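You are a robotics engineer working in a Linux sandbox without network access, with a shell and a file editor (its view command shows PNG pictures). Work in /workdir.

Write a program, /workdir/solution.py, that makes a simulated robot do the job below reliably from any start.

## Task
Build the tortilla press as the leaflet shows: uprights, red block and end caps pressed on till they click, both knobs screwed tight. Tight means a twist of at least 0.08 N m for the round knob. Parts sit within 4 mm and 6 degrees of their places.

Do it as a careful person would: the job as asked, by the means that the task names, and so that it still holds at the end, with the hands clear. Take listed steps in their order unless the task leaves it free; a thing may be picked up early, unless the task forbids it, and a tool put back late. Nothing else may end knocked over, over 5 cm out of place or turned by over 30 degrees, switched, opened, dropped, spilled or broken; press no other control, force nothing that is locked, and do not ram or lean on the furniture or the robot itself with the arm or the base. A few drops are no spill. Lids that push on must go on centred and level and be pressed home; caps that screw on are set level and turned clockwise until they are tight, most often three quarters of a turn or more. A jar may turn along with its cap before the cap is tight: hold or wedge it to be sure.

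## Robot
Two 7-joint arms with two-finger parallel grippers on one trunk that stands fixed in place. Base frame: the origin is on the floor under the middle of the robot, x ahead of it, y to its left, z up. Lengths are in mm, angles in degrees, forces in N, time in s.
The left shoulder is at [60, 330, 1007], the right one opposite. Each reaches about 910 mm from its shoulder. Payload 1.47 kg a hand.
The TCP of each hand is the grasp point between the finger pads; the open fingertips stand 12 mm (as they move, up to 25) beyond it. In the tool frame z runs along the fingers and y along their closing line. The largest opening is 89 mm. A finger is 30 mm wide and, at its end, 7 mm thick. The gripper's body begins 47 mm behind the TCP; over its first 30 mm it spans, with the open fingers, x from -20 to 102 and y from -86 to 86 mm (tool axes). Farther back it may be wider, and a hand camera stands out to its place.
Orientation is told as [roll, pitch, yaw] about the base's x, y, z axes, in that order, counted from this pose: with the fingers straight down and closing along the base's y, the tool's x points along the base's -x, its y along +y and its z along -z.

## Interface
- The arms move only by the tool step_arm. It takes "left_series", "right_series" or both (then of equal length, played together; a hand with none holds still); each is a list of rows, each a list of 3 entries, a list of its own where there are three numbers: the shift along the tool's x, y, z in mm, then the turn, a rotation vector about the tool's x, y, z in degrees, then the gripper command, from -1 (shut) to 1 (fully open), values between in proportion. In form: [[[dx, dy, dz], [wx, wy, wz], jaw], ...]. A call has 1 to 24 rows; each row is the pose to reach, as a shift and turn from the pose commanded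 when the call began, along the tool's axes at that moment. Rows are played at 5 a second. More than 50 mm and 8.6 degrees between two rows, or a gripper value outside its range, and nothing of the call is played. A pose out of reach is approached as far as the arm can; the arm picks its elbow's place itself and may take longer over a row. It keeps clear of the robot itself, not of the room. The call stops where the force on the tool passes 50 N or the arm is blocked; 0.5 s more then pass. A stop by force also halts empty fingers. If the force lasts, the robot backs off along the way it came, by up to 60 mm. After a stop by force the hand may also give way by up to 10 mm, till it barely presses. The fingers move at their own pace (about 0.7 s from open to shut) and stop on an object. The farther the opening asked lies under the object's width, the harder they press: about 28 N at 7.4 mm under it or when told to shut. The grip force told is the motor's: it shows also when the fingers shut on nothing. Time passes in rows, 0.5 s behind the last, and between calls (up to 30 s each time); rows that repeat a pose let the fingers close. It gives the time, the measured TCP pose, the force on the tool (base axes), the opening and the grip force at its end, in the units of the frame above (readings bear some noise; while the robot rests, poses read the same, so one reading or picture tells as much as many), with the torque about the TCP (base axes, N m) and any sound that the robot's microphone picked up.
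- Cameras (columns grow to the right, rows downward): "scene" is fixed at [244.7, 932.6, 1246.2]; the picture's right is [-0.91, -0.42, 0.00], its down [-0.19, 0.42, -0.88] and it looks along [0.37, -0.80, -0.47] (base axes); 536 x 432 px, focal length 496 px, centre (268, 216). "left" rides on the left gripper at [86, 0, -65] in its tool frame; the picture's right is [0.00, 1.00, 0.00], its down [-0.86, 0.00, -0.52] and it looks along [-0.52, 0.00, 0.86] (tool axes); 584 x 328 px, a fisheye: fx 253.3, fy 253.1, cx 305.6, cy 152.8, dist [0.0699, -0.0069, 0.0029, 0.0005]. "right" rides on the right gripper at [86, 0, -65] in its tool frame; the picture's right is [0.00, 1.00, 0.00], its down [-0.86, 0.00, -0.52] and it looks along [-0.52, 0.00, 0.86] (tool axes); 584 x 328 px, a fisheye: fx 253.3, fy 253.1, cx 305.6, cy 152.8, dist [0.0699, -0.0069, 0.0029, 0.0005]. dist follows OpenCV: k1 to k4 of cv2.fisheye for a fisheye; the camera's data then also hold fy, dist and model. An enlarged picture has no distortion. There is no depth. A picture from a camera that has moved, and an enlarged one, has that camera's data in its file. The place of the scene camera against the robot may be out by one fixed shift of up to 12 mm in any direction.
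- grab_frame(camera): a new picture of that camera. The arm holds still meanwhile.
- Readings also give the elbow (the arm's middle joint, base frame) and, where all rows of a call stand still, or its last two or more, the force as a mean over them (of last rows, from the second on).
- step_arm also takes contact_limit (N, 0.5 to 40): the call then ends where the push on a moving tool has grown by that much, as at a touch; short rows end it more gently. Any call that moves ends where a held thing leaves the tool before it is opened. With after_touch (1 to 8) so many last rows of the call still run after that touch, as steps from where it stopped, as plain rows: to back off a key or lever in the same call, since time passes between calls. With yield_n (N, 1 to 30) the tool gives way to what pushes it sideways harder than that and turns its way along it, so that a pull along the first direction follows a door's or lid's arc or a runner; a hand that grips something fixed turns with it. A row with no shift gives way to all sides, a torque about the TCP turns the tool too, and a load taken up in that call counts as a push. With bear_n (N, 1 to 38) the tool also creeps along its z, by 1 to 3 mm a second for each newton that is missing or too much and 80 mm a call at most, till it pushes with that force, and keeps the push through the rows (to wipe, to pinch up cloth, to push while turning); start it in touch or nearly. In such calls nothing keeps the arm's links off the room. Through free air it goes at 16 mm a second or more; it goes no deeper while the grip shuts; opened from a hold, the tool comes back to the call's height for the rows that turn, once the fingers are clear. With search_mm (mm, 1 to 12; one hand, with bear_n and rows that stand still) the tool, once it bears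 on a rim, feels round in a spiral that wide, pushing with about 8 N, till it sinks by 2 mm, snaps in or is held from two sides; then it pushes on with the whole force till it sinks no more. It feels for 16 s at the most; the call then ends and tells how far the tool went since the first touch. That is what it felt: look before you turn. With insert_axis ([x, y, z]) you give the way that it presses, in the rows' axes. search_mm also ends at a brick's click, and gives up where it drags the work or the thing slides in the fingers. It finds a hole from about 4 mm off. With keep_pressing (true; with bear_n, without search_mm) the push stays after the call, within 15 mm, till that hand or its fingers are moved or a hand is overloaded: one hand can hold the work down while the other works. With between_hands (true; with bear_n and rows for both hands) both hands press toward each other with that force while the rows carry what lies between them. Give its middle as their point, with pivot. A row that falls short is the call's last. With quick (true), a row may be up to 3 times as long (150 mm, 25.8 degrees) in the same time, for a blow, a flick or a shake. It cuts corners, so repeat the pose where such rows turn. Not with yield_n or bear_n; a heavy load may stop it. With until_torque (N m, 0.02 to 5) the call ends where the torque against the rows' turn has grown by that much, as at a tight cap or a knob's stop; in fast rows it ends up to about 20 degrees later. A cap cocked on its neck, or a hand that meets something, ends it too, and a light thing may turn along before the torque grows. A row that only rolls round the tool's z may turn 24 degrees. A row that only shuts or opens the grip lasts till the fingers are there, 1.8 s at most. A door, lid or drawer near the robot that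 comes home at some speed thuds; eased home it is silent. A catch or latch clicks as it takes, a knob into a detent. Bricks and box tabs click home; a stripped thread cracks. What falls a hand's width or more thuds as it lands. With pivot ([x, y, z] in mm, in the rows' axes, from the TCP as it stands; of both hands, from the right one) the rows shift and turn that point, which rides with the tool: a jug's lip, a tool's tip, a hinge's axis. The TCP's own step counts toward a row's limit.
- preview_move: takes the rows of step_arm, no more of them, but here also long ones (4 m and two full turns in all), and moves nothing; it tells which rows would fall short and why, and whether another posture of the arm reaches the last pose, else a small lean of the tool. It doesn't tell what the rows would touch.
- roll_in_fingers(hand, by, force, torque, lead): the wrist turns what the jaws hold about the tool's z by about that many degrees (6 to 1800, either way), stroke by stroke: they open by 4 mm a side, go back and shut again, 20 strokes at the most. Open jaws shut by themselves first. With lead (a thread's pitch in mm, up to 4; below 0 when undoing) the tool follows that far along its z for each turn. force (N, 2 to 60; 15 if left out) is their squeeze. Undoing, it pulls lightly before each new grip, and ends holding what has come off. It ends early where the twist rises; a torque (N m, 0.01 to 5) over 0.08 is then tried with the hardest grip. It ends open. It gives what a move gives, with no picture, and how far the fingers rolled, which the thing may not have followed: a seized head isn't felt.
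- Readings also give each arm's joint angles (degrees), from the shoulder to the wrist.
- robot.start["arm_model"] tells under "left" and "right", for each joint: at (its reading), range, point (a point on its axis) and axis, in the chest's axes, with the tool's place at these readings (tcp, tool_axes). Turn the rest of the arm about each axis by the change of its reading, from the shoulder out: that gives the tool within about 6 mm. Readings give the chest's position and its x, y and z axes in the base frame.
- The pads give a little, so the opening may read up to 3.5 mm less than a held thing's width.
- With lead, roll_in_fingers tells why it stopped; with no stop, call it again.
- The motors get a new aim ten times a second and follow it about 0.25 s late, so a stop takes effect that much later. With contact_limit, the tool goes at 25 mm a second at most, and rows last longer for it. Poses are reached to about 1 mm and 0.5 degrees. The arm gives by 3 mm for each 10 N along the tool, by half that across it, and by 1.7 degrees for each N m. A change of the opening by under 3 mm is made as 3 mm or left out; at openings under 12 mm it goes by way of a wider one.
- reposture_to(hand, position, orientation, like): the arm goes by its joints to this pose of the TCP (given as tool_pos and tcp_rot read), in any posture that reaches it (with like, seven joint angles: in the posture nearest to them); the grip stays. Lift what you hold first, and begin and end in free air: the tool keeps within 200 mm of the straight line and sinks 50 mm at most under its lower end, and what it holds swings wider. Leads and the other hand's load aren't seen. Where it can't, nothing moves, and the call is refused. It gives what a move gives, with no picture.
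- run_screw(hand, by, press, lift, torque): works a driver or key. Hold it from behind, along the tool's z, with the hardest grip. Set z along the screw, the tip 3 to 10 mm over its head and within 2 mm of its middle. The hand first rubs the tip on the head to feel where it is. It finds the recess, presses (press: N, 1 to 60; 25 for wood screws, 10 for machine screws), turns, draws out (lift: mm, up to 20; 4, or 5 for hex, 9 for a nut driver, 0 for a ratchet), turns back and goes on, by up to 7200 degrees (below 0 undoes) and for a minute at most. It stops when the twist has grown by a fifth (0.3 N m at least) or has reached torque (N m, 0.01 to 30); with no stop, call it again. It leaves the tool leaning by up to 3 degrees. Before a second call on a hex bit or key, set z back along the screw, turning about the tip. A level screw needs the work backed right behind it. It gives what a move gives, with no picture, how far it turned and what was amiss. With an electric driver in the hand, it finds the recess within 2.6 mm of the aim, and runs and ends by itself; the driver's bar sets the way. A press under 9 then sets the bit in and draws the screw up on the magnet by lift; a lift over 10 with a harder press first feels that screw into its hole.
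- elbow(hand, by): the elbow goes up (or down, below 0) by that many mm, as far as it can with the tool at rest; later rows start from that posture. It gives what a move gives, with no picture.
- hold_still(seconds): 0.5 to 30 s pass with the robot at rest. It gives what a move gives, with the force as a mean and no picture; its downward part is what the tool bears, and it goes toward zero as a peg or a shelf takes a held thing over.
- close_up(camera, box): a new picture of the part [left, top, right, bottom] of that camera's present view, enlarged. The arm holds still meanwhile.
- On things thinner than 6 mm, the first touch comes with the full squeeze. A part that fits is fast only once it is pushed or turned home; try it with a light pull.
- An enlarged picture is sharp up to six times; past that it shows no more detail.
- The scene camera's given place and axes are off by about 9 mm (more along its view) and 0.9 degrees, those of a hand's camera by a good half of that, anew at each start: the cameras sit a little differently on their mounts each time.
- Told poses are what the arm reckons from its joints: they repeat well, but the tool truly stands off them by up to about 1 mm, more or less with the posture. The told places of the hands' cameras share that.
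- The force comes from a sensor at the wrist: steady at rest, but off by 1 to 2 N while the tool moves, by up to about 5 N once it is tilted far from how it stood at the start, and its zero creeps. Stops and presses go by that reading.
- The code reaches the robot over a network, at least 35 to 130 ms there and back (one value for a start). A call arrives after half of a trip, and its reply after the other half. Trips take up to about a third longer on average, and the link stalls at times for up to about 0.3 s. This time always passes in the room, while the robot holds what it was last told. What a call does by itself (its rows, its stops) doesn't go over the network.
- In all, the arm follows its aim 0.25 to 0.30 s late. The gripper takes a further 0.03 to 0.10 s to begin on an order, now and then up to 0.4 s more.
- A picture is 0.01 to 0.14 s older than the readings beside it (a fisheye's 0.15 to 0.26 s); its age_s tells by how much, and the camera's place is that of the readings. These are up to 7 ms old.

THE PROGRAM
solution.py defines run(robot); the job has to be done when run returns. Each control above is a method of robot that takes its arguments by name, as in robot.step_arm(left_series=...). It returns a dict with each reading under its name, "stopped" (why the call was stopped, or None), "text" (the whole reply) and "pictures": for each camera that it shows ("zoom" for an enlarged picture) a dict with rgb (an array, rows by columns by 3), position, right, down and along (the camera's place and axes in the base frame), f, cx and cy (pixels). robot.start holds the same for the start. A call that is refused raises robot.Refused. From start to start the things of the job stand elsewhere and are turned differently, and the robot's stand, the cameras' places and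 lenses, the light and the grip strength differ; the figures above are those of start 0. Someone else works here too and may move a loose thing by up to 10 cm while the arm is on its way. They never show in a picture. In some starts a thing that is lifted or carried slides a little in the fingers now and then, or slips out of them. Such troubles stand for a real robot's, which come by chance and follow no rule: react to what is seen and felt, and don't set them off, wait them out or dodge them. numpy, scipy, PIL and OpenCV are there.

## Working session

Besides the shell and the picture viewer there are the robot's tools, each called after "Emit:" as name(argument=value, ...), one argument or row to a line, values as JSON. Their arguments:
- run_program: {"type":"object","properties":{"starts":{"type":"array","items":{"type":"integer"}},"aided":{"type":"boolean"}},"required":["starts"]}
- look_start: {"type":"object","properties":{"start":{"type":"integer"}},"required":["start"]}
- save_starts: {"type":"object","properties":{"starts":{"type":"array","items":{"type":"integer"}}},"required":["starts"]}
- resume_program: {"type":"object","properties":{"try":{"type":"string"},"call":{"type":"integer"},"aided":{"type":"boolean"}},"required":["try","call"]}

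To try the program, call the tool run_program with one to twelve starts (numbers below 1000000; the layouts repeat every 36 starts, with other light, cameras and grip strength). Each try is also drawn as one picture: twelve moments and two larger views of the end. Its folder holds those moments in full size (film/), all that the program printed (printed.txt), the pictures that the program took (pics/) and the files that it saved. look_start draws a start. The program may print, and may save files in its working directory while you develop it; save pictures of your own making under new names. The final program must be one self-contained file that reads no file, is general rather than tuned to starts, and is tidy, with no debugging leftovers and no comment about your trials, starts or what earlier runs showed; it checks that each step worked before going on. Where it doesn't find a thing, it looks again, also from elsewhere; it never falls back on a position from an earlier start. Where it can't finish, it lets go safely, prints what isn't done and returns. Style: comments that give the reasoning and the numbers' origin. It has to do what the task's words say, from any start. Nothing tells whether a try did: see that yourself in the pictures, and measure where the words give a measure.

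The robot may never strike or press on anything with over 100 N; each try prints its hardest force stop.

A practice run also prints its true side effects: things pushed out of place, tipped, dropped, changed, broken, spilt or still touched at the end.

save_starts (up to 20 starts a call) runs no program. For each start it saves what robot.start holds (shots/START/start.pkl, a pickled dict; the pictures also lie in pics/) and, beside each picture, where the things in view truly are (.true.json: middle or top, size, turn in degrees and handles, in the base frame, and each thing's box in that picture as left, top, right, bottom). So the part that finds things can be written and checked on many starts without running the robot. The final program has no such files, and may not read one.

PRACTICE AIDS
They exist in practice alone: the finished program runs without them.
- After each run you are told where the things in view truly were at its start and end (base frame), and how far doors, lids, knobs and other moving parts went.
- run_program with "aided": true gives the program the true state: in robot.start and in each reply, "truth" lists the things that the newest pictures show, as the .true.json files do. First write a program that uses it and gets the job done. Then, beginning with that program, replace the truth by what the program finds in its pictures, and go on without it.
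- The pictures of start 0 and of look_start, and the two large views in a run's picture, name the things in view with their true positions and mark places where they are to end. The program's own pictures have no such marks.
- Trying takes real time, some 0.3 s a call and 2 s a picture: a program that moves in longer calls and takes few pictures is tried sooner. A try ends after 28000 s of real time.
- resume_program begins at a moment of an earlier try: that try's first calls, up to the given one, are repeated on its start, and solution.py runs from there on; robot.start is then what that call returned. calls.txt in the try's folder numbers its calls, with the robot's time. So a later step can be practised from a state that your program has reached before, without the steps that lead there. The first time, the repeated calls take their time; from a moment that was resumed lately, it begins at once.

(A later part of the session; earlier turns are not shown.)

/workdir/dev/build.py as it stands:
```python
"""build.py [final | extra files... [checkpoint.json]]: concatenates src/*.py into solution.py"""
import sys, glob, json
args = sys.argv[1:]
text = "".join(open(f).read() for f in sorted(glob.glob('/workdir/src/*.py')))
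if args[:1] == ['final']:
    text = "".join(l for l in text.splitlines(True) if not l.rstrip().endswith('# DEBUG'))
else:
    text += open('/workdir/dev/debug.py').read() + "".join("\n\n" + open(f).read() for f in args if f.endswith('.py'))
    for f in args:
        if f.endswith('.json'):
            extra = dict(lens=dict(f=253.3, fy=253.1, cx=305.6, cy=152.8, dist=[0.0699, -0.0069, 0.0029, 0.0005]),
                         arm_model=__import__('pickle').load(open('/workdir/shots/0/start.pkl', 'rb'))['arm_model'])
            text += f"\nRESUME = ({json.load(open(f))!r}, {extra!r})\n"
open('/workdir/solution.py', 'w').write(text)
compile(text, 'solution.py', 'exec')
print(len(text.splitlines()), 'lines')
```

```bash
cd /workdir && sed -n 1140,1153p runs/038_start2/calls_log.txt | cut -c1-330 | sed 's/stops so far.*at 50 N |//'; echo; sed -n 1151p runs/038_start2/calls_log.txt | cut -c200-900; grep -n "  stroke\|  knob \|rolled" runs/038_start2/log.txt | head -24 | cut -c1-150; grep -h "passed its limit" runs/03[5-8]_start*/calls_log.txt | cut -c1-260
```

```text
#1140 t=1791.2 step_arm {'left_series': 7, 'contact_limit': 8} l p=[489.8, -58.5, 839.9] r=[0.1, -0.1, 177.1] F=[-1.4, 0.0, 0.6] M=[0.0, -0.19, -0.01] o=39.2 g=0.0 q=[36, 29, 7, 100, -4, 52, 42]
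#1141 t=1797.3 roll_in_fingers {'hand': 'left', 'by': 48, 'torque': 0.15, 'lead': 1} l p=[489.6, -57.8, 839.8] r=[-0.1, -0.1, 129.2] F=[-1.5, 0.8, 0.6] M=[-0.12, -0.2, -0.02] o=42.0 g=0.0 q=[29, 30, 16, 100, -10, 52, -2] || fingers rolled: 48.0 | strokes: 1
#1142 t=1799.0 step_arm {'left_series': 6, 'contact_limit': 8} l p=[489.4, -58.3, 839.9] r=[0.0, 0.1, 176.9] F=[-1.9, 0.2, 0.8] M=[-0.05, -0.26, -0.02] o=39.2 g=0.0 q=[36, 29, 7, 100, -4, 52, 42]
#1143 t=1805.2 roll_in_fingers {'hand': 'left', 'by': 48, 'torque': 0.15, 'lead': 1} l p=[490.1, -58.1, 840.0] r=[0.0, 0.0, 128.6] F=[-1.8, 0.6, 0.8] M=[-0.11, -0.26, -0.02] o=42.0 g=0.1 q=[28, 30, 16, 100, -10, 52, -3] || fingers rolled: 48.0 | strokes: 1
#1144 t=1807.1 step_arm {'left_series': 7, 'contact_limit': 8} l p=[489.4, -57.3, 839.3] r=[0.3, 0.3, 177.3] F=[-1.7, 0.4, 0.5] M=[-0.07, -0.25, -0.01] o=39.2 g=0.0 q=[36, 28, 7, 100, -4, 51, 42]
#1145 t=1813.2 roll_in_fingers {'hand': 'left', 'by': 48, 'torque': 0.15, 'lead': 1} l p=[489.0, -58.0, 839.4] r=[0.1, 0.3, 129.5] F=[-1.8, 0.5, 0.5] M=[-0.09, -0.25, -0.02] o=42.0 g=0.2 q=[28, 29, 16, 100, -10, 52, -2] || fingers rolled: 48.0 | strokes: 1
#1146 t=1815.0 step_arm {'left_series': 6, 'contact_limit': 8} l p=[489.5, -57.6, 839.3] r=[-0.1, 0.1, 177.1] F=[-2.0, 0.7, 0.4] M=[-0.11, -0.28, -0.02] o=39.2 g=0.1 q=[36, 29, 7, 100, -5, 52, 42]
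#1147 t=1821.1 roll_in_fingers {'hand': 'left', 'by': 48, 'torque': 0.15, 'lead': 1} l p=[489.9, -57.2, 839.0] r=[-0.2, -0.1, 128.7] F=[-1.8, 0.6, 0.4] M=[-0.1, -0.25, -0.02] o=42.0 g=0.0 q=[28, 30, 16, 100, -10, 52, -3] || fingers rolled: 48.0 | strokes: 1
#1148 t=1823.1 step_arm {'left_series': 7, 'contact_limit': 8} l p=[489.5, -58.6, 839.8] r=[0.0, -0.3, 177.2] F=[-1.7, 0.4, 0.5] M=[-0.08, -0.25, -0.02] o=39.2 g=0.1 q=[36, 29, 8, 100, -4, 52, 42]
#1149 t=1829.2 roll_in_fingers {'hand': 'left', 'by': 48, 'torque': 0.15, 'lead': 1} l p=[490.3, -57.5, 839.5] r=[0.0, -0.1, 129.0] F=[-1.9, 0.7, 0.4] M=[-0.1, -0.27, -0.02] o=42.0 g=0.1 q=[28, 30, 16, 100, -10, 52, -2] || fingers rolled: 48.0 | strokes: 1
#1150 t=1831.2 step_arm {'left_series': 7, 'contact_limit': 8} l p=[489.3, -57.9, 839.0] r=[0.3, 0.0, 177.2] F=[-1.7, 0.3, 0.6] M=[-0.05, -0.21, -0.02] o=38.8 g=0.0 q=[35, 29, 8, 100, -4, 51, 42]
#1151 t=1834.0 roll_in_fingers {'hand': 'left', 'by': 48, 'torque': 0.15, 'lead': 1} l p=[488.6, -58.4, 838.7] r=[0.2, -0.1, 177.3] F=[-2.4, -0.1, 0.5] M=[-0.06, -0.17, -0.01] o=28.5 g=27.4 q=[36, 29, 8, 100, -4, 51, 42] ||  stopped: the force on the tool passed its limit at 50 N (the readin
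#1152 t=1835.3 step_arm {'left_series': 1, 'contact_limit': 8} l p=[490.4, -57.3, 840.2] r=[0.2, -0.1, 177.3] F=[-1.6, 0.7, 0.4] M=[-0.12, -0.23, -0.02] o=39.2 g=0.1 q=[35, 29, 8, 100, -4, 52, 42] || stops so far: 1, the hardest at 50 N
#1153 t=1841.4 roll_in_fingers {'hand': 'left', 'by': 48, 'torque': 0.15, 'lead': 1} l p=[489.1, -60.5, 840.4] r=[0.2, -0.1, 128.8] F=[-1.4, 0.7, 0.6] M=[-0.11, -0.21, -0.01] o=41.5 g=0.0 q=[28, 30, 16, 99, -10, 52, -2] ||  fingers rolled: 48.0 | strokes: 1

, 8, 100, -4, 51, 42] || stops so far: 1, the hardest at 50 N | stopped: the force on the tool passed its limit at 50 N (the readings are from after the stop); the commanded pose is now the measured one | fingers rolled: 0.0 | strokes: 0
461:  stroke left 17 (17 17)
462:  knob 0.71 [-0.8 -0.3 1.8 0 -0.1 0]
463:   rolled 48.00 None [-1.4 1.4 0.3]
464:   rolled 96.00 None [-1.4 1.1 0.1]
465:   rolled 144.00 None [-1.4 1.2 0.2]
466:   rolled 192.00 None [-1.5 1.2 0.2]
467:   rolled 240.00 None [-1.4 1.2 0.4]
468:   rolled 288.00 None [-1.3 1 0.3]
469:   rolled 336.00 None [-1.4 1.2 0]
470:   rolled 384.00 None [-1.6 0.8 0.4]
471:   rolled 432.00 None [-1.6 1 0.2]
472:   rolled 480.00 None [-1.4 1.2 0.2]
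473:   rolled 528.00 None [-1.6 0.7 0.2]
474:   rolled 576.00 None [-1.3 0.9 0.5]
475:   rolled 624.00 None [-1.3 0.8 0.5]
476:   rolled 672.00 None [-1.2 0.7 0.7]
477:   rolled 720.00 None [-1.5 0.8 0.3]
478:   rolled 768.00 None [-1.4 0.6 0.5]
479:   rolled 816.00 None [-1.5 0.9 0.5]
480:   rolled 864.00 None [-1.6 0.7 0.7]
481:   rolled 912.00 None [-1.2 0.5 0.7]
482:   rolled 960.00 None [-1.5 0.4 0.5]
483:   rolled 1008.00 None [-1.6 0.7 0.8]
484:   rolled 1056.00 None [-1.4 0.3 0.9]
#974 t=1526.5 step_arm {'right_series': 4, 'contact_limit': 4} r p=[674.5, -135.5, 863.2] r=[0.0, -0.4, 179.6] F=[2.1, 0.2, 0.4] M=[-0.03, 0.32, 0.0] o=20.0 g=27.4 q=[-12, 50, 47, 75, -36, 71, 36] || stops so far: 1, the hardest at 54 N | stopped in row 3 (lef
#1098 t=1651.1 roll_in_fingers {'hand': 'left', 'by': 42, 'torque': 0.15, 'lead': 1} l p=[522.1, -69.1, 842.0] r=[-0.1, 0.4, 175.2] F=[-0.7, 3.0, -2.5] M=[-0.05, -0.05, 0.01] o=28.5 g=27.2 q=[35, 34, 7, 91, -5, 55, 39] || stops so far: 1, the hardest at 50 N |
#481 t=784.2 reposture_to {'hand': 'left', 'position': [516.91, 82.7, 979.88], 'orientation': [0.09, -0.05, 96.22], 'like': [28.25, 15.44, 0.17, 113.37, -0.04, 51.31, -55.34]} l p=[489.2, 88.4, 835.3] r=[21.1, -36.0, -22.5] F=[-4.0, 0.1, 2.8] M=[-0.07, -0.39, 
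#1151 t=1834.0 roll_in_fingers {'hand': 'left', 'by': 48, 'torque': 0.15, 'lead': 1} l p=[488.6, -58.4, 838.7] r=[0.2, -0.1, 177.3] F=[-2.4, -0.1, 0.5] M=[-0.06, -0.17, -0.01] o=28.5 g=27.4 q=[36, 29, 8, 100, -4, 51, 42] || stops so far: 1, the hardest at 50 N
```

```bash
cd /workdir && for s in 6 7 36 40; do echo "== $s"; grep -B5 -A3 "TROUBLE.*\(cannot get\|no way\)" runs/038_start$s/log.txt | sed 's/np.float64//g' | cut -c1-170; done
```

```text
== 6
  compare [2.7 0 0.3 0.1 -0.3 -0.1] 0.62 host [-0.5 -1.1 -0.3 -0.1 -0.1 -0.1] 0.90
travel: other arm in the way left
travel: other arm in the way left
travel: other arm in the way left
unwind left [47.1 38.5 -6.1 73.6 4.1 68 128.6] True
TROUBLE the plate the left arm cannot get to its place
  press [0.3 -0.5 -0.4 -0.1 0 0] 0.84 1
== checkpoint 616 taken plate t = 980.50 MB 372 cpu 220 14:34
  watch 0.52 [450.6 -166.4 935.5][-180 30 -120] [0.3 0.4 0.6 0.7 0.3 0.2]
--
REFUSED reposture_to it found no way there; nothing moved
REFUSED reposture_to it found no way there; nothing moved
REFUSED reposture_to it found no way there; nothing moved
REFUSED reposture_to it found no way there; nothing moved
REFUSED reposture_to it found no way there; nothing moved
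TROUBLE the long pin the right hand finds no way to its place
travel: short (56.75 13.11) [-81.9 -80.4 62.1 84.7 79.7 104.1 175.1]
unwind left [-81.9 -80.4 62.1 84.7 79.7 104.1 175.1] False
  press [1 0 0.6 0 -0.1 0.1] 0.77 1
== 7
search post ((0.83 0.93) (0.74 -0.50) (0.74 -0.46) (0.73 -0.63) (0.73 -0.57) (0.72 0.65) (0.72 -0.36) (0.72 -0.32))
inspect post 2 0.93 [566 -18.7 783.3][89.9 -1.8 119.9] (1.83 1.86)
plan post left 9.40 [556.3 -25.1 804.7][177.4 -44.9 -148.3] 52.00 True
unwind left [-5.5 -29.9 -15.7 133.5 -7.9 75.5 92.3] False
unwind left [12.5 52.6 8.4 61.5 25.3 98.3 -133.2] False
TROUBLE the left hand finds no way to its place
search post ((0.78 0.86) (0.73 -0.60) (0.73 -0.53) (0.69 -0.38) (0.68 0.53) (0.67 0.24) (0.67 0.42) (0.67 0.39))
inspect post 2 0.86 [565.8 -18.7 783.7][90.1 -1.7 119.8] (0.51 0.25)
plan post left 10.80 [566.1 -19.2 805][-178.3 0.1 29.8] 52.00 [567.4 -17.5 782.9][90 0 -60]
--
  slid 0.86 0.89 [1.2 -0.2 1 -2.3 1.5 -0.6]
  compare [0.3 0.6 0.2 -1.9 1.4 0.2] 0.89 host [-0.3 0.5 -1.8 0.5 0.1 -0.2] 0.77
travel: other arm in the way left
travel: other arm in the way left
unwind left [9.1 22.9 23.1 100.9 4.4 48.7 -56] True
TROUBLE the block the left arm cannot get to its place
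  press [0.7 0.5 0.8 0 0.1 0] 0.79 1
== checkpoint 806 taken block t = 1283.00 MB 365 cpu 248 14:40
unwind right [159.1 -32.4 -110.3 97.8 -31.5 72.9 -124] False
== 36
  compare [-1 -0.6 0.9 0.1 0.6 -0.5] 0.91 host [0.5 -0.1 -0.8 0.4 0.1 0] 0.74
travel: other arm in the way left
travel: other arm in the way left
unwind left [27.8 19 -3.6 104.3 18.9 51 -71.9] True
unwind right [125.3 -55.1 -83.1 122.4 -60.5 47.3 -171.8] False
TROUBLE the block the left arm cannot get to its place
travel: short (71.12 4.72) [-102 -85.1 51.1 77.7 93.9 128.7 175.4]
unwind right [-102 -85.1 51.1 77.7 93.9 128.7 175.4] False
  press [0.1 -0.3 0.1 0 0 -0.2] 0.80 1
== 40
REFUSED reposture_to it found no way there; nothing moved
REFUSED reposture_to it found no way there; nothing moved
REFUSED reposture_to it found no way there; nothing moved
REFUSED reposture_to it found no way there; nothing moved
REFUSED reposture_to it found no way there; nothing moved
TROUBLE the second post the right hand finds no way to its place
  press [0.6 -0.4 0 -0.1 0.1 -0.1] 0.79 1
== checkpoint 726 taken post t = 1167.20 MB 371 cpu 243 14:36
unwind right [46 20.6 -68.9 110.4 21.5 63.7 68.3] True
```

```bash
cd /workdir && python3 dev/ends.py <<'EOF'
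20 560 -17 757 -84 557 6 793 -84 560 -10 851 -84 546 88 800 -84 569 -122 845 -83 580 91 786 96 517 84 786 96 547 -124 808 96 596 -119 808 96 558 -1 816 -84 599 93 800 -84 615 -117 845 -83 549 99 874 -103 511 -66 806 91
18 556 -24 757 -91 557 -1 793 -91 556 -17 851 -91 555 82 800 -91 552 -128 845 -91 589 80 786 89 525 81 786 89 530 -129 808 89 580 -129 808 90 556 -8 816 -91 608 81 800 -91 598 -129 845 -91 558 93 874 -92 502 -67 806 54
6 532 -123 757 -92 533 -102 793 -92 532 -117 851 -92 533 -19 800 -92 526 -229 845 -92 503 -17 786 88 567 -19 786 88 554 -229 808 88 504 -227 808 88 533 -110 816 -92 586 -20 800 -92 572 -230 845 -92 535 -8 874 -1 478 -168 806 -40
7 566 -20 757 -84 564 1 793 -84 565 -14 851 -84 552 84 800 -84 574 -125 845 -84 523 82 786 96 587 88 786 96 552 -127 808 96 601 -121 808 96 565 -6 816 -84 620 -120 845 -84 605 89 800 -84 518 -71 806 -179 553 95 874 -70
19 536 -21 757 -87 536 2 793 -87 536 -15 851 -86 527 83 800 -87 541 -127 845 -86 562 86 786 94 498 82 786 93 568 -124 808 94 518 -127 808 93 536 -6 816 -87 587 -124 845 -86 580 87 800 -87 529 94 874 62 487 -69 806 -33
2 547 -21 757 -96 550 3 793 -96 548 -15 851 -95 556 85 800 -96 534 -126 845 -96 526 87 786 84 590 80 786 84 512 -123 808 84 562 -128 808 84 549 -4 816 83 580 -131 845 -96 608 79 800 -96 559 94 874 33 490 -58 806 -34
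36 571 31 757 -87 570 51 793 -87 569 38 851 -87 563 134 800 -87 574 -74 845 -87 533 134 786 93 597 137 786 94 552 -76 808 93 602 -73 808 93 570 44 816 -88 620 -72 845 -87 616 137 800 -87 520 -18 806 -30 563 147 874 80
40 549 31 757 -97 551 52 793 -97 550 37 851 -97 558 135 800 -97 534 -74 845 -97 529 139 786 83 593 131 786 83 511 -70 808 83 561 -76 808 83 550 44 816 -98 579 -80 845 -97 611 128 800 -97 489 -9 806 21 563 145 874 -115
EOF
python3 dev/build.py final && cp solution.py dev/final_039.py && head -60 solution.py && grep -n "DEBUG\|log(\|overlay(\|checkpoint(\|traceback\|open(\|pickle" solution.py; python3 -m pyflakes solution.py 2>&1 | head
```

```text
20 worst: knob 2.2 [-1.4, -0.9, 1.5]; knob 1.6 [1.0, 1.2, -0.2]; lpin 1.4 [-0.9, -0.9, -0.5] | worst angle 1.0
18 worst: knob 2.0 [-1.3, -0.4, 1.5]; lpin 1.2 [-1.0, -0.5, -0.5]; block 1.1 [-1.0, -0.2, 0.5] | worst angle 0.8
6 worst: knob 2.7 [2.5, -1.0, -0.2]; knob 2.5 [1.9, 0.6, 1.5]; block 2.1 [2.0, 0.5, 0.5] | worst angle 0.0
7 worst: knob 2.0 [1.8, -0.9, -0.2]; knob 1.7 [0.7, -0.1, 1.5]; lever 1.5 [1.4, -0.4, 0.3] | worst angle 0.0
19 worst: knob 2.3 [2.3, -0.2, -0.2]; cap 2.0 [0.8, 1.8, -0.2]; knob 1.9 [0.0, 1.2, 1.5] | worst angle 0.6
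2 worst: knob 2.7 [-2.2, 0.2, 1.5]; block 2.2 [-2.1, 0.2, 0.5]; knob 1.9 [1.9, -0.1, -0.2] | worst angle 1.0
36 worst: plate 2.5 [2.5, 0.1, 0.0]; block 2.0 [2.0, -0.3, 0.5]; knob 2.0 [1.2, -1.5, -0.2] | worst angle 1.2
40 worst: knob 3.0 [2.0, -1.7, 1.5]; knob 2.7 [2.6, 0.0, -0.2]; block 2.1 [2.0, -0.6, 0.5] | worst angle 1.0
2743 lines
"""Builds the tortilla press of the leaflet with two arms and their hands' cameras.

The parts are modelled as boxes and rods, and found by fitting the models' edges to enlarged pictures.
The base is first dragged to where both hands can work on it. Each part is then taken (laid down and taken anew,
or pushed, where it lies awkwardly), measured together with its seat from two sides, and put in by feel.
A step counts as done once its click is heard, its twist is felt or its part is measured in place.
"""
import contextlib
import copy
import functools
import itertools

import cv2
import numpy as np
from scipy.linalg import block_diag
from scipy.optimize import least_squares
from scipy.spatial.transform import Rotation

# ----------------------------------------------------------------------------
# Poses: 4 x 4 matrices, lengths in mm, angles in degrees
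# ----------------------------------------------------------------------------
X, Y, Z = AXES = np.eye(3)


def vec(*values):
    return np.array(values, float)


def unit(v):
    return v / np.maximum(np.linalg.norm(v, axis=-1, keepdims=True), 1e-9)


def turn(axis, degrees):
    return Rotation.from_rotvec(np.asarray(axis, float) * degrees, degrees=True).as_matrix()


def pose(position=(0, 0, 0), rotation=None):
    T = np.eye(4)
    T[:3, 3] = position
    if rotation is not None:
        T[:3, :3] = rotation
    return T


def inv(T):
    return pose(-T[:3, :3].T @ T[:3, 3], T[:3, :3].T)


def apply(T, points):
    return np.asarray(points, float) @ T[:3, :3].T + T[:3, 3]


def apply_each(stack, points):
    """The points under each pose of a stack."""
    return np.asarray(points, float) @ stack[:, :3, :3].transpose(0, 2, 1) + stack[:, None, :3, 3]


def shifted(T, offset):
    """T moved by an offset that is given in the outer frame."""
    return pose(offset) @ T
python3.13: No module named pyflakes
```

View /workdir/runs/038_start2/film.png

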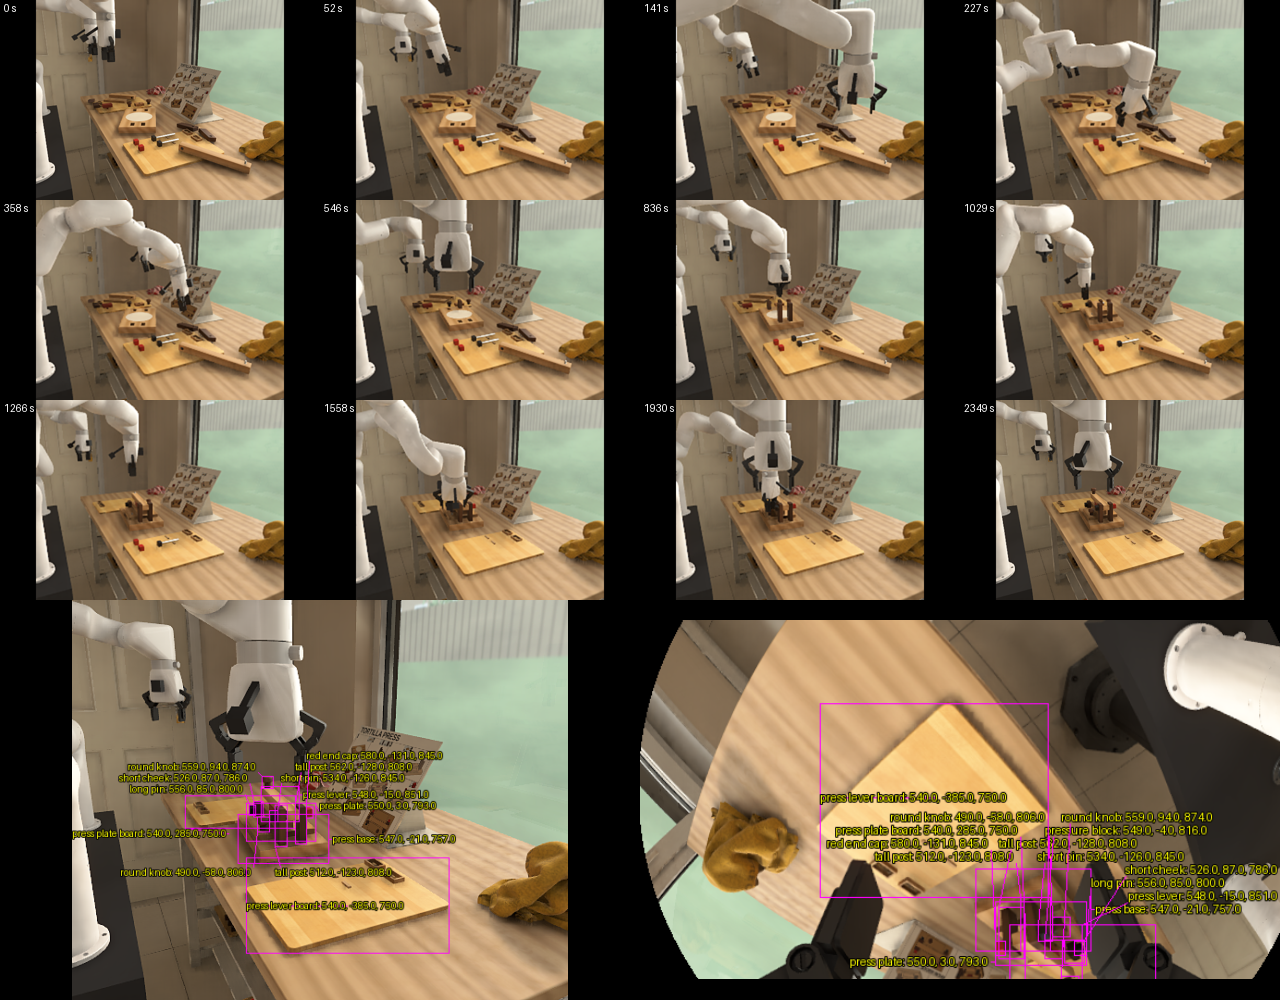

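```bash
cd /workdir && grep -n -A4 "^BLOCK" src/c_parts.py | cut -c1-140
```

```text
(no output)
```

Emit:
run_program(
  starts=[24,25,26,27,28,29],
)

```text
start 24: the program ran to its end; ended at 2586 s after 1364 calls; force stops 1, the hardest at 50 N; side effects: none; picture: runs/039_start24/film.png
truly, at the start (base frame, mm): press base middle [598.0, -85.0, 757.0], turned 47.0 degrees; press plate middle [702.0, 288.0, 769.0], turned -89.0 degrees; press lever middle [611.0, -582.0, 766.0], turned 25.0 degrees; long pin middle [599.0, -347.0, 760.0], turned -90.0 degrees; short pin middle [592.0, -401.0, 760.0], turned -90.0 degrees; short cheek middle [421.0, 149.0, 758.0], turned -81.0 degrees; short cheek middle [424.0, 368.0, 756.0], turned -164.0 degrees; tall post middle [821.0, -386.0, 758.0], turned 117.0 degrees; tall post middle [770.0, -328.0, 755.0], turned -170.0 degrees; pressure block middle [680.0, 148.0, 769.0], turned 0.0 degrees; red end cap middle [474.0, -347.0, 760.0], turned -90.0 degrees; red end cap middle [474.0, -401.0, 760.0], turned -90.0 degrees; round knob middle [515.0, 307.0, 766.0], turned 99.0 degrees; round knob middle [574.0, 208.0, 766.0], turned -171.0 degrees; press plate board middle [590.0, 235.0, 750.0], turned -90.0 degrees; cork rest middle [680.0, 148.0, 758.0], turned -90.0 degrees
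truly, at the end (base frame, mm): press base middle [570.0, -68.0, 757.0], turned -86.0 degrees; press plate middle [569.0, -46.0, 793.0], turned -87.0 degrees; press lever middle [570.0, -62.0, 851.0], turned -86.0 degrees; long pin middle [561.0, 36.0, 800.0], turned -86.0 degrees; short pin middle [574.0, -174.0, 845.0], turned -86.0 degrees; short cheek middle [532.0, 35.0, 786.0], turned 94.0 degrees; short cheek middle [595.0, 39.0, 786.0], turned 94.0 degrees; tall post middle [601.0, -171.0, 808.0], turned 94.0 degrees; tall post middle [551.0, -174.0, 808.0], turned 94.0 degrees; pressure block middle [570.0, -54.0, 816.0], turned -87.0 degrees; red end cap middle [620.0, -171.0, 845.0], turned -86.0 degrees; red end cap middle [614.0, 39.0, 800.0], turned -86.0 degrees; round knob middle [562.0, 47.0, 874.0], turned 98.0 degrees; round knob middle [520.0, -117.0, 806.0], turned -122.0 degrees; press lever board middle [590.0, -435.0, 750.0], turned -90.0 degrees; press plate board middle [590.0, 235.0, 750.0], turned -90.0 degrees
The press is built.

start 25: the program ran to its end; ended at 2457 s after 1317 calls; force stops 1, the hardest at 50 N; side effects: none; picture: runs/039_start25/film.png
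truly, at the start (base frame, mm): press base middle [666.0, -42.0, 757.0], turned -103.0 degrees; press plate middle [732.0, 315.0, 769.0], turned 0.0 degrees; press lever middle [617.0, -514.0, 767.0], turned 24.0 degrees; long pin middle [699.0, -297.0, 760.0], turned -90.0 degrees; short pin middle [692.0, -351.0, 760.0], turned -90.0 degrees; short cheek middle [516.0, 320.0, 756.0], turned -3.0 degrees; short cheek middle [630.0, 198.0, 759.0], turned 104.0 degrees; tall post middle [866.0, -443.0, 757.0], turned 78.0 degrees; tall post middle [853.0, -397.0, 806.0], turned 5.0 degrees; pressure block middle [865.0, 284.0, 756.0], turned 92.0 degrees; red end cap middle [574.0, -297.0, 760.0], turned -90.0 degrees; red end cap middle [574.0, -351.0, 760.0], turned -90.0 degrees; round knob middle [529.0, 397.0, 766.0], turned -151.0 degrees; round knob middle [578.0, 428.0, 756.0], turned 177.0 degrees; press plate board middle [690.0, 285.0, 750.0], turned -90.0 degrees; press lever board middle [690.0, -385.0, 750.0], turned -90.0 degrees
truly, at the end (base frame, mm): press base middle [607.0, -18.0, 757.0], turned -91.0 degrees; press plate middle [608.0, 3.0, 793.0], turned -91.0 degrees; press lever middle [608.0, -13.0, 851.0], turned -90.0 degrees; long pin middle [606.0, 86.0, 800.0], turned -91.0 degrees; short pin middle [604.0, -124.0, 845.0], turned -91.0 degrees; short cheek middle [640.0, 86.0, 786.0], turned 89.0 degrees; short cheek middle [576.0, 87.0, 786.0], turned 89.0 degrees; tall post middle [581.0, -123.0, 808.0], turned 89.0 degrees; tall post middle [631.0, -124.0, 808.0], turned 90.0 degrees; pressure block middle [608.0, -4.0, 816.0], turned 89.0 degrees; red end cap middle [659.0, 85.0, 800.0], turned -91.0 degrees; red end cap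 middle [650.0, -125.0, 845.0], turned -91.0 degrees; round knob middle [553.0, -63.0, 806.0], turned -136.0 degrees; round knob middle [609.0, 97.0, 874.0], turned 172.0 degrees; press lever board middle [690.0, -385.0, 750.0], turned -90.0 degrees
The press is built.

start 26: the program ran to its end; ended at 3439 s after 1985 calls; force stops 0; side effects: none; picture: runs/039_start26/film.png
truly, at the start (base frame, mm): press base middle [596.0, 15.0, 757.0], turned -117.0 degrees; press plate middle [763.0, 428.0, 769.0], turned -141.0 degrees; press lever middle [709.0, -462.0, 768.0], turned 46.0 degrees; long pin middle [631.0, -252.0, 760.0], turned -90.0 degrees; short pin middle [624.0, -306.0, 760.0], turned -90.0 degrees; short cheek middle [566.0, 479.0, 749.0], turned -97.0 degrees; short cheek middle [482.0, 330.0, 759.0], turned 178.0 degrees; tall post middle [797.0, -296.0, 756.0], turned 173.0 degrees; tall post middle [750.0, -188.0, 755.0], turned 58.0 degrees; pressure block middle [730.0, 248.0, 769.0], turned 0.0 degrees; red end cap middle [506.0, -253.0, 760.0], turned -90.0 degrees; red end cap middle [506.0, -307.0, 760.0], turned -90.0 degrees; round knob middle [569.0, 246.0, 766.0], turned 23.0 degrees; round knob middle [467.0, 387.0, 757.0], turned -94.0 degrees; press plate board middle [640.0, 335.0, 750.0], turned -90.0 degrees; cork rest middle [730.0, 248.0, 758.0], turned -90.0 degrees
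truly, at the end (base frame, mm): press base middle [558.0, -18.0, 757.0], turned -91.0 degrees; press plate middle [559.0, 6.0, 793.0], turned -92.0 degrees; press lever middle [559.0, -11.0, 851.0], turned -91.0 degrees; long pin middle [558.0, 88.0, 800.0], turned -91.0 degrees; short pin middle [554.0, -123.0, 845.0], turned -91.0 degrees; short cheek middle [592.0, 87.0, 786.0], turned -91.0 degrees; short cheek middle [528.0, 88.0, 786.0], turned 89.0 degrees; tall post middle [531.0, -122.0, 808.0], turned 89.0 degrees; tall post middle [581.0, -123.0, 808.0], turned 89.0 degrees; pressure block middle [559.0, -1.0, 816.0], turned -91.0 degrees; red end cap middle [611.0, 87.0, 800.0], turned -91.0 degrees; red end cap middle [600.0, -124.0, 845.0], turned -91.0 degrees; round knob middle [504.0, -60.0, 806.0], turned 119.0 degrees; round knob middle [560.0, 98.0, 874.0], turned 175.0 degrees; press lever board middle [622.0, -340.0, 750.0], turned -90.0 degrees; press plate board middle [640.0, 335.0, 750.0], turned -90.0 degrees
the first cheek: the cheek slipped out of the fingers
the plate's knob: no hand can take the knob
the plate's knob: a knob is nowhere to be seen
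The press is built.

start 27: the program ran to its end; ended at 2177 s after 1193 calls; force stops 0; side effects: none; picture: runs/039_start27/film.png
truly, at the start (base frame, mm): press base middle [522.0, -17.0, 757.0], turned -101.0 degrees; press plate middle [580.0, 396.0, 769.0], turned -178.0 degrees; press lever middle [578.0, -457.0, 768.0], turned 157.0 degrees; long pin middle [499.0, -297.0, 760.0], turned -90.0 degrees; short pin middle [492.0, -351.0, 760.0], turned -90.0 degrees; short cheek middle [485.0, 282.0, 759.0], turned 166.0 degrees; short cheek middle [346.0, 249.0, 759.0], turned -127.0 degrees; tall post middle [677.0, -336.0, 755.0], turned 158.0 degrees; tall post middle [531.0, -237.0, 749.0], turned -98.0 degrees; pressure block middle [585.0, 199.0, 769.0], turned -1.0 degrees; red end cap middle [374.0, -297.0, 760.0], turned -90.0 degrees; red end cap middle [374.0, -351.0, 760.0], turned -90.0 degrees; round knob middle [431.0, 352.0, 766.0], turned -168.0 degrees; round knob middle [337.0, 206.0, 766.0], turned 23.0 degrees; press plate board middle [496.0, 287.0, 750.0], turned -91.0 degrees; cork rest middle [585.0, 199.0, 758.0], turned -91.0 degrees
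truly, at the end (base frame, mm): press base middle [524.0, -20.0, 757.0], turned -96.0 degrees; press plate middle [526.0, 1.0, 793.0], turned -97.0 degrees; press lever middle [525.0, -12.0, 851.0], turned -96.0 degrees; long pin middle [532.0, 84.0, 800.0], turned -96.0 degrees; short pin middle [510.0, -123.0, 845.0], turned -96.0 degrees; short cheek middle [567.0, 81.0, 786.0], turned 84.0 degrees; short cheek middle [503.0, 88.0, 786.0], turned 84.0 degrees; tall post middle [487.0, -122.0, 808.0], turned 84.0 degrees; tall post middle [537.0, -127.0, 808.0], turned 84.0 degrees; pressure block middle [525.0, -6.0, 816.0], turned 83.0 degrees; red end cap middle [585.0, 78.0, 800.0], turned -96.0 degrees; red end cap middle [555.0, -128.0, 845.0], turned -96.0 degrees; round knob middle [465.0, -60.0, 806.0], turned -87.0 degrees; round knob middle [536.0, 97.0, 874.0], turned 19.0 degrees; press lever board middle [490.0, -385.0, 750.0], turned -90.0 degrees; press plate board middle [496.0, 287.0, 750.0], turned -91.0 degrees
The press is built.

start 28: the program ran to its end; ended at 2233 s after 1210 calls; force stops 0; side effects: none; picture: runs/039_start28/film.png
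truly, at the start (base frame, mm): press base middle [517.0, 59.0, 757.0], turned -74.0 degrees; press plate middle [676.0, 442.0, 769.0], turned -94.0 degrees; press lever middle [489.0, -357.0, 768.0], turned 24.0 degrees; long pin middle [544.0, -208.0, 760.0], turned -86.0 degrees; short pin middle [541.0, -262.0, 760.0], turned -86.0 degrees; short cheek middle [562.0, 528.0, 755.0], turned 4.0 degrees; short cheek middle [453.0, 451.0, 759.0], turned 171.0 degrees; tall post middle [628.0, -145.0, 754.0], turned -80.0 degrees; tall post middle [705.0, -128.0, 755.0], turned 9.0 degrees; pressure block middle [405.0, 527.0, 756.0], turned 64.0 degrees; red end cap middle [419.0, -218.0, 760.0], turned -86.0 degrees; red end cap middle [423.0, -271.0, 760.0], turned -86.0 degrees; round knob middle [366.0, 380.0, 756.0], turned 86.0 degrees; round knob middle [451.0, 357.0, 766.0], turned 41.0 degrees; press plate board middle [540.0, 385.0, 750.0], turned -90.0 degrees; cork rest middle [630.0, 298.0, 758.0], turned -90.0 degrees
truly, at the end (base frame, mm): press base middle [541.0, 60.0, 757.0], turned -90.0 degrees; press plate middle [542.0, 81.0, 793.0], turned -90.0 degrees; press lever middle [542.0, 66.0, 851.0], turned -90.0 degrees; long pin middle [539.0, 164.0, 800.0], turned -90.0 degrees; short pin middle [539.0, -46.0, 845.0], turned -90.0 degrees; short cheek middle [573.0, 165.0, 786.0], turned 90.0 degrees; short cheek middle [509.0, 165.0, 786.0], turned 90.0 degrees; tall post middle [566.0, -45.0, 808.0], turned 90.0 degrees; tall post middle [516.0, -45.0, 808.0], turned 90.0 degrees; pressure block middle [542.0, 73.0, 816.0], turned 90.0 degrees; red end cap middle [585.0, -46.0, 845.0], turned -90.0 degrees; red end cap middle [592.0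, 164.0, 800.0], turned -90.0 degrees; round knob middle [542.0, 175.0, 874.0], turned 94.0 degrees; round knob middle [489.0, 14.0, 806.0], turned -100.0 degrees; press plate board middle [540.0, 385.0, 750.0], turned -90.0 degrees; press lever board middle [542.0, -296.0, 750.0], turned -86.0 degrees
The press is built.

start 29: the program ran to its end; ended at 2261 s after 1287 calls; force stops 0; side effects: none; picture: runs/039_start29/film.png
truly, at the start (base frame, mm): press base middle [591.0, 85.0, 757.0], turned 60.0 degrees; press plate middle [659.0, 435.0, 769.0], turned 85.0 degrees; press lever middle [589.0, -383.0, 768.0], turned 1.0 degrees; long pin middle [603.0, -202.0, 760.0], turned -89.0 degrees; short pin middle [597.0, -256.0, 760.0], turned -89.0 degrees; short cheek middle [510.0, 493.0, 759.0], turned 20.0 degrees; short cheek middle [427.0, 415.0, 759.0], turned -170.0 degrees; tall post middle [774.0, -321.0, 757.0], turned 80.0 degrees; tall post middle [690.0, -268.0, 759.0], turned 1.0 degrees; pressure block middle [431.0, 320.0, 766.0], turned -62.0 degrees; red end cap middle [478.0, -203.0, 760.0], turned -89.0 degrees; red end cap middle [479.0, -257.0, 760.0], turned -89.0 degrees; round knob middle [529.0, 297.0, 766.0], turned 110.0 degrees; round knob middle [522.0, 388.0, 766.0], turned 76.0 degrees; press plate board middle [590.0, 385.0, 750.0], turned -90.0 degrees; press lever board middle [595.0, -290.0, 750.0], turned -89.0 degrees
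truly, at the end (base frame, mm): press base middle [573.0, 22.0, 757.0], turned -84.0 degrees; press plate middle [570.0, 44.0, 793.0], turned -85.0 degrees; press lever middle [572.0, 28.0, 851.0], turned -84.0 degrees; long pin middle [559.0, 126.0, 800.0], turned -84.0 degrees; short pin middle [581.0, -84.0, 845.0], turned -84.0 degrees; short cheek middle [594.0, 129.0, 786.0], turned 96.0 degrees; short cheek middle [530.0, 123.0, 786.0], turned 96.0 degrees; tall post middle [608.0, -80.0, 808.0], turned 96.0 degrees; tall post middle [558.0, -85.0, 808.0], turned 96.0 degrees; pressure block middle [571.0, 36.0, 816.0], turned -84.0 degrees; red end cap middle [626.0, -79.0, 845.0], turned -84.0 degrees; red end cap middle [612.0, 131.0, 800.0], turned -84.0 degrees; round knob middle [524.0, -28.0, 806.0], turned -140.0 degrees; round knob middle [561.0, 137.0, 874.0], turned 74.0 degrees; press plate board middle [590.0, 385.0, 750.0], turned -90.0 degrees; press lever board middle [595.0, -290.0, 750.0], turned -89.0 degrees
The press is built.
```

```bash
cd /workdir; python3 dev/ends.py <<'EOF'
24 570 -68 757 -86 569 -46 793 -87 570 -62 851 -86 561 36 800 -86 574 -174 845 -86 532 35 786 94 595 39 786 94 601 -171 808 94 551 -174 808 94 570 -54 816 -87 620 -171 845 -86 614 39 800 -86 562 47 874 98 520 -117 806 -122
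25 607 -18 757 -91 608 3 793 -91 608 -13 851 -90 606 86 800 -91 604 -124 845 -91 640 86 786 89 576 87 786 89 581 -123 808 89 631 -124 808 90 608 -4 816 89 659 85 800 -91 650 -125 845 -91 553 -63 806 -136 609 97 874 172
26 558 -18 757 -91 559 6 793 -92 559 -11 851 -91 558 88 800 -91 554 -123 845 -91 592 87 786 -91 528 88 786 89 531 -122 808 89 581 -123 808 89 559 -1 816 -91 611 87 800 -91 600 -124 845 -91 504 -60 806 119 560 98 874 175
27 524 -20 757 -96 526 1 793 -97 525 -12 851 -96 532 84 800 -96 510 -123 845 -96 567 81 786 84 503 88 786 84 487 -122 808 84 537 -127 808 84 525 -6 816 83 585 78 800 -96 555 -128 845 -96 465 -60 806 -87 536 97 874 19
28 541 60 757 -90 542 81 793 -90 542 66 851 -90 539 164 800 -90 539 -46 845 -90 573 165 786 90 509 165 786 90 566 -45 808 90 516 -45 808 90 542 73 816 90 585 -46 845 -90 592 164 800 -90 542 175 874 94 489 14 806 -100
29 573 22 757 -84 570 44 793 -85 572 28 851 -84 559 126 800 -84 581 -84 845 -84 594 129 786 96 530 123 786 96 608 -80 808 96 558 -85 808 96 571 36 816 -84 626 -79 845 -84 612 131 800 -84 524 -28 806 -140 561 137 874 74
EOF
ls runs/039_start24 | head; head -5 runs/039_start24/calls.txt | cut -c1-250; for s in 24 25; do grep -n -i "passed\|50 N" runs/039_start$s/calls.txt | head -3 | cut -c1-300; done; grep -n "BLOCK" src/c_parts.py | cut -c1-170
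```

```text
24 worst: knob 2.2 [2.2, 0.0, -0.2]; cap 2.0 [1.3, 1.4, -0.5]; spin 1.7 [1.0, -1.4, -0.2] | worst angle 1.0
25 worst: lever 2.7 [2.5, 0.9, 0.3]; knob 2.5 [2.5, 0.4, -0.2]; cap 2.0 [1.4, 1.5, -0.2] | worst angle 0.8
26 worst: knob 2.6 [-2.1, -0.3, 1.5]; block 2.2 [-2.0, 0.7, 0.5]; plate 1.6 [-1.5, 0.6, 0.0] | worst angle 1.0
27 worst: knob 2.3 [0.9, -1.5, 1.5]; spin 1.6 [-1.1, -1.2, -0.2]; plate 1.4 [1.4, -0.2, 0.0] | worst angle 1.0
28 worst: knob 2.7 [2.5, 1.0, -0.2]; block 2.3 [2.0, 1.0, 0.5]; knob 2.1 [1.0, 1.0, 1.5] | worst angle 0.0
29 worst: knob 1.9 [1.9, 0.1, -0.2]; knob 1.8 [-0.4, -1.0, 1.5]; spin 1.7 [1.3, -1.1, -0.2] | worst angle 1.0
calls.txt
film
film.png
pics
printed.txt
solution.py
1 0.1 s close_up
2 0.2 s close_up
3 2.0 s preview_move
4 6.0 s step_arm
5 6.0 s preview_move
158:BASE, PLATE, LEVER, BLOCK, CAP, KNOB = make_base(), make_plate(), make_lever(), make_block(), make_cap(), make_knob()
166:KIT = {PLATE: 1, LEVER: 1, LONG_PIN: 1, SHORT_PIN: 1, POST: 2, CHEEK: 2, BLOCK: 1, KNOB: 2, CAP: 2}    # largest first
174:         BLOCK: [pose((-15, 0, 38))],
182:ENTRY = {CHEEK: MORTISE_DEPTH, POST: MORTISE_DEPTH, PLATE: 32, LEVER: 32, BLOCK: 13, CAP: 12, KNOB: 11}
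```

```bash
cd /workdir && cat runs/039_start24/printed.txt | head; for s in 24 25 26 27 28 29; do echo "== $s"; python3 - $s <<'EOF'
import sys
rows=[l.split() for l in open(f'/workdir/runs/039_start{sys.argv[1]}/calls.txt')]
print(set(len(r) for r in rows), [(r[0], round(float(r[1])-float(p[1]),1)) for p,r in zip(rows,rows[1:]) if r[3]=='roll_in_fingers' and float(r[1])-float(p[1])<4.6])
EOF
done; sed -n '/^def make_block/,/^def make_cap/p' src/c_parts.py; ls runs/039_start24/film; ls runs/039_start24/pics | tail -3
```

```text
The press is built.
== 24
{4} [('1141', 2.3)]
== 25
{4} [('1090', 1.7)]
== 26
{4} []
== 27
{4} []
== 28
{4} []
== 29
{4} []
def make_block():
    """Origin at the root of its peg. It can balance on the peg, or tip over it to one side."""
    s = Shape("block", 3)
    s.box((-28, -16, 0), (28, 16, 20), 1.0, colour="red")
    s.rod(0, 0, -13, 0, 5, 0.5)
    perches = [Z, turn(X, -48) @ Z, turn(Y, 29) @ Z]
    holds = [(Y, 32, [vec(x, 0, 10) for x in (0, -14, 14)]), (X, 56, [vec(0, 0, 10)])]
    return kit_part(s, "red", 2, [-Z, Y, X], holds, 25, perches)


def make_pin(name, length):
    """Origin under the head; the shaft runs along +z."""
    s = Shape(name, 2.5)
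    s.box((-10, -10, -16), (10, 10, 0), 1.5, colour="black")
    s.rod(0, 0, 0, length, 5, kind=METAL, colour="steel")
    s.ring(vec(0, 0, length), Z, 5, rounding=1, weight=2, kind=METAL)
    points = [vec(0, 0, z) for z in (-10, -14, -18, -22)]
    return kit_part(s, "black", 4, [X], [(X, 20, points)], 60)


def make_cap():
00_0s.png
01_53s.png
02_130s.png
03_237s.png
04_375s.png
05_572s.png
06_860s.png
07_1104s.png
08_1360s.png
09_1764s.png
10_2180s.png
11_2586s.png
997_zoom.png
998_zoom.json
998_zoom.png
```

```bash
cd /workdir && python3 - <<'EOF'
import glob, json, numpy as np
d='runs/039_start26'
rows=[l.split() for l in open(d+'/calls.txt')]
cu=[r for r in rows if r[3]=='close_up']
files=sorted(glob.glob(d+'/pics/*zoom*.png'), key=lambda f:int(f.split('/')[-1].split('_')[0]))
first=[int(r[0]) for r in rows if r[3]=='roll_in_fingers'][0]
print(len(cu), len(files), first, files[:2], files[-2:])
for r,f in zip(cu,files):
    if first-760<int(r[0])<first:
        j=json.load(open(f[:-4]+'.json')); j=j.get('camera',j) if isinstance(j.get('camera'),dict) else j
        p,a=np.array(j['position']),np.array(j['along']); q=p+a*(770-p[2])/a[2]
        print(r[0],r[1],f.split('/')[-1][:-9],q[:2].round().astype(int).tolist(),int(j['f']),end=' | ')
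EOF
```

```text
291 291 1710 ['runs/039_start26/pics/001_zoom.png', 'runs/039_start26/pics/002_zoom.png'] ['runs/039_start26/pics/2052_zoom.png', 'runs/039_start26/pics/2057_zoom.png']
972 1579.1 1034 [812, -348] 321 | 976 1582.6 1038 [696, -476] 323 | 996 1615.9 1059 [702, -375] 968 | 997 1616.0 1060 [557, -136] 484 | 1001 1619.8 1064 [702, -375] 1239 | 1002 1619.9 1065 [556, -90] 542 | 1018 1642.8 1082 [607, -58] 563 | 1023 1650.2 1087 [507, -44] 565 | 1033 1661.7 1097 [554, 139] 333 | 1037 1665.1 1101 [555, 25] 323 | 1048 1678.0 1112 [609, -44] 555 | 1054 1686.6 1118 [509, -30] 565 | 1058 1692.5 1122 [503, -303] 674 | 1062 1695.7 1126 [589, -306] 574 | 1073 1716.1 1137 [487, -175] 720 | 1074 1716.2 1138 [413, -120] 321 | 1078 1719.2 1143 [487, -175] 1005 | 1079 1719.2 1144 [425, -120] 320 | 1098 1753.0 1163 [427, -308] 1443 | 1102 1756.2 1167 [539, -305] 1243 | 1112 1772.7 1177 [720, -321] 953 | 1113 1772.8 1178 [596, -122] 611 | 1117 1775.8 1182 [719, -320] 1461 | 1118 1775.9 1183 [621, -123] 797 | 1169 1833.7 1235 [566, -14] 501 | 1175 1844.0 1241 [445, -253] 1445 | 1179 1847.8 1245 [530, -250] 1257 | 1191 1868.4 1257 [614, 89] 939 | 1192 1868.5 1258 [652, 86] 601 | 1196 1871.5 1262 [614, 89] 1454 | 1197 1871.5 1263 [661, 87] 787 | 1231 1920.0 1298 [568, -15] 501 | 1235 1922.2 1302 [592, 2] 531 | 1240 1929.7 1307 [599, -8] 507 | 1245 1967.0 1312 [566, -15] 501 | 1249 1969.0 1316 [593, 2] 528 | 1254 1976.5 1321 [598, -7] 508 | 1260 1982.9 1327 [404, -94] 383 | 1264 1986.7 1331 [708, -92] 413 | 1268 1990.7 1335 [405, 128] 383 | 1272 1994.2 1339 [623, 127] 382 | 1277 2006.8 1345 [739, 260] 839 | 1285 2017.8 1353 [740, 228] 839 | 1293 2031.6 1361 [730, 221] 838 | 1297 2040.0 1365 [591, 313] 384 | 1301 2043.3 1369 [776, 174] 414 | 1306 2054.4 1374 [747, 265] 833 | 1314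 2067.1 1382 [747, 240] 838 | 1322 2080.5 1390 [742, 224] 837 | 1326 2089.7 1394 [603, 323] 383 | 1330 2093.8 1398 [789, 182] 415 | 1334 2101.5 1402 [404, -91] 383 | 1338 2105.3 1406 [709, -90] 414 | 1342 2109.3 1411 [403, 126] 381 | 1346 2112.9 1415 [622, 127] 379 | 1350 2119.7 1419 [404, 347] 381 | 1354 2123.4 1423 [623, 347] 383 | 1358 2127.4 1427 [405, 578] 383 | 1362 2130.9 1431 [625, 577] 383 | 1366 2139.7 1435 [404, -313] 389 | 1370 2143.2 1439 [623, -312] 389 | 1374 2147.2 1443 [405, -543] 389 | 1378 2151.5 1447 [624, -543] 388 | 1384 2161.7 1453 [772, -218] 862 | 1392 2174.3 1461 [778, -256] 861 | 1400 2186.8 1469 [759, -211] 862 | 1404 2193.2 1473 [620, -169] 391 | 1408 2196.6 1477 [804, -309] 420 | 1412 2202.0 1481 [404, -95] 386 | 1416 2205.4 1485 [624, -91] 389 | 1420 2209.4 1489 [403, 125] 388 | 1426 2218.7 1495 [622, 128] 381 | 1432 2231.7 1502 [963, -92] 1457 | 1440 2242.6 1510 [973, -160] 1455 | 1448 2253.3 1518 [947, -74] 1457 | 1453 2261.2 1523 [839, -66] 422 | 1458 2269.1 1528 [1292, -7] 470 | 1462 2275.6 1532 [403, -92] 383 | 1468 2283.4 1538 [710, -92] 415 | 1472 2287.4 1542 [403, 128] 381 | 1476 2290.9 1546 [623, 128] 383 | 1480 2297.7 1550 [405, 348] 381 | 1484 2301.4 1554 [625, 348] 383 | 1488 2305.2 1558 [403, 577] 381 | 1492 2309.5 1562 [622, 577] 381 | 1496 2319.4 1566 [404, -313] 389 | 1500 2322.9 1570 [624, -312] 388 | 1504 2327.0 1574 [404, -543] 389 | 1508 2330.4 1578 [624, -543] 389 | 1513 2341.7 1584 [1117, -67] 341 | 1517 2345.2 1588 [1242, -202] 515 | 1521 2350.7 1592 [527, -101] 414 | 1527 2360.8 1598 [876, -92] 366 | 1531 2365.6 1602 [527, 126] 415 | 1542 2388.4 1613 [866, 168] 360 | 1546 2396.5 1617 [525, 340] 409 | 1550 2400.0 1621 [745, 338] 410 | 1556 2409.7 1627 [525, 570] 410 | 1560 2413.9 1631 [871, 575] 359 | 1564 2422.6 1635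 [523, -329] 415 | 1568 2426.0 1639 [746, -319] 417 | 1573 2431.1 1644 [526, -535] 417 | 1579 2441.0 1650 [868, -503] 368 | 1587 2452.8 1658 [567, -20] 508 | 1591 2455.0 1662 [593, -17] 538 | 1596 2462.5 1667 [597, -5] 516 | 1600 2466.3 1672 [404, -93] 389 | 1604 2469.9 1676 [625, -93] 389 | 1608 2473.8 1680 [405, 127] 391 | 1615 2487.2 1687 [623, 126] 381 | 1620 2498.8 1692 [585, 265] 838 | 1624 2504.4 1696 [584, 230] 838 | 1628 2510.4 1700 [749, 258] 838 | 1636 2521.4 1708 [744, 237] 833 | 1644 2535.2 1716 [739, 222] 832 | 1648 2543.5 1720 [600, 318] 381 | 1652 2547.6 1724 [786, 181] 415 | 1657 2558.3 1729 [464, 398] 838 | 1665 2569.1 1737 [464, 378] 843 | 1673 2584.8 1745 [626, 341] 1155 | 1677 2587.9 1749 [565, 243] 1019 | 1687 2606.4 1760 [504, -59] 959 | 1688 2606.5 1761 [473, -41] 619 | 1692 2609.4 1765 [504, -59] 1454 | 1693 2609.5 1766 [497, -57] 873 | 1705 2624.3 1778 [484, -62] 1172 | 1708 2626.2 1781 [496, -61] 1036 | 
```

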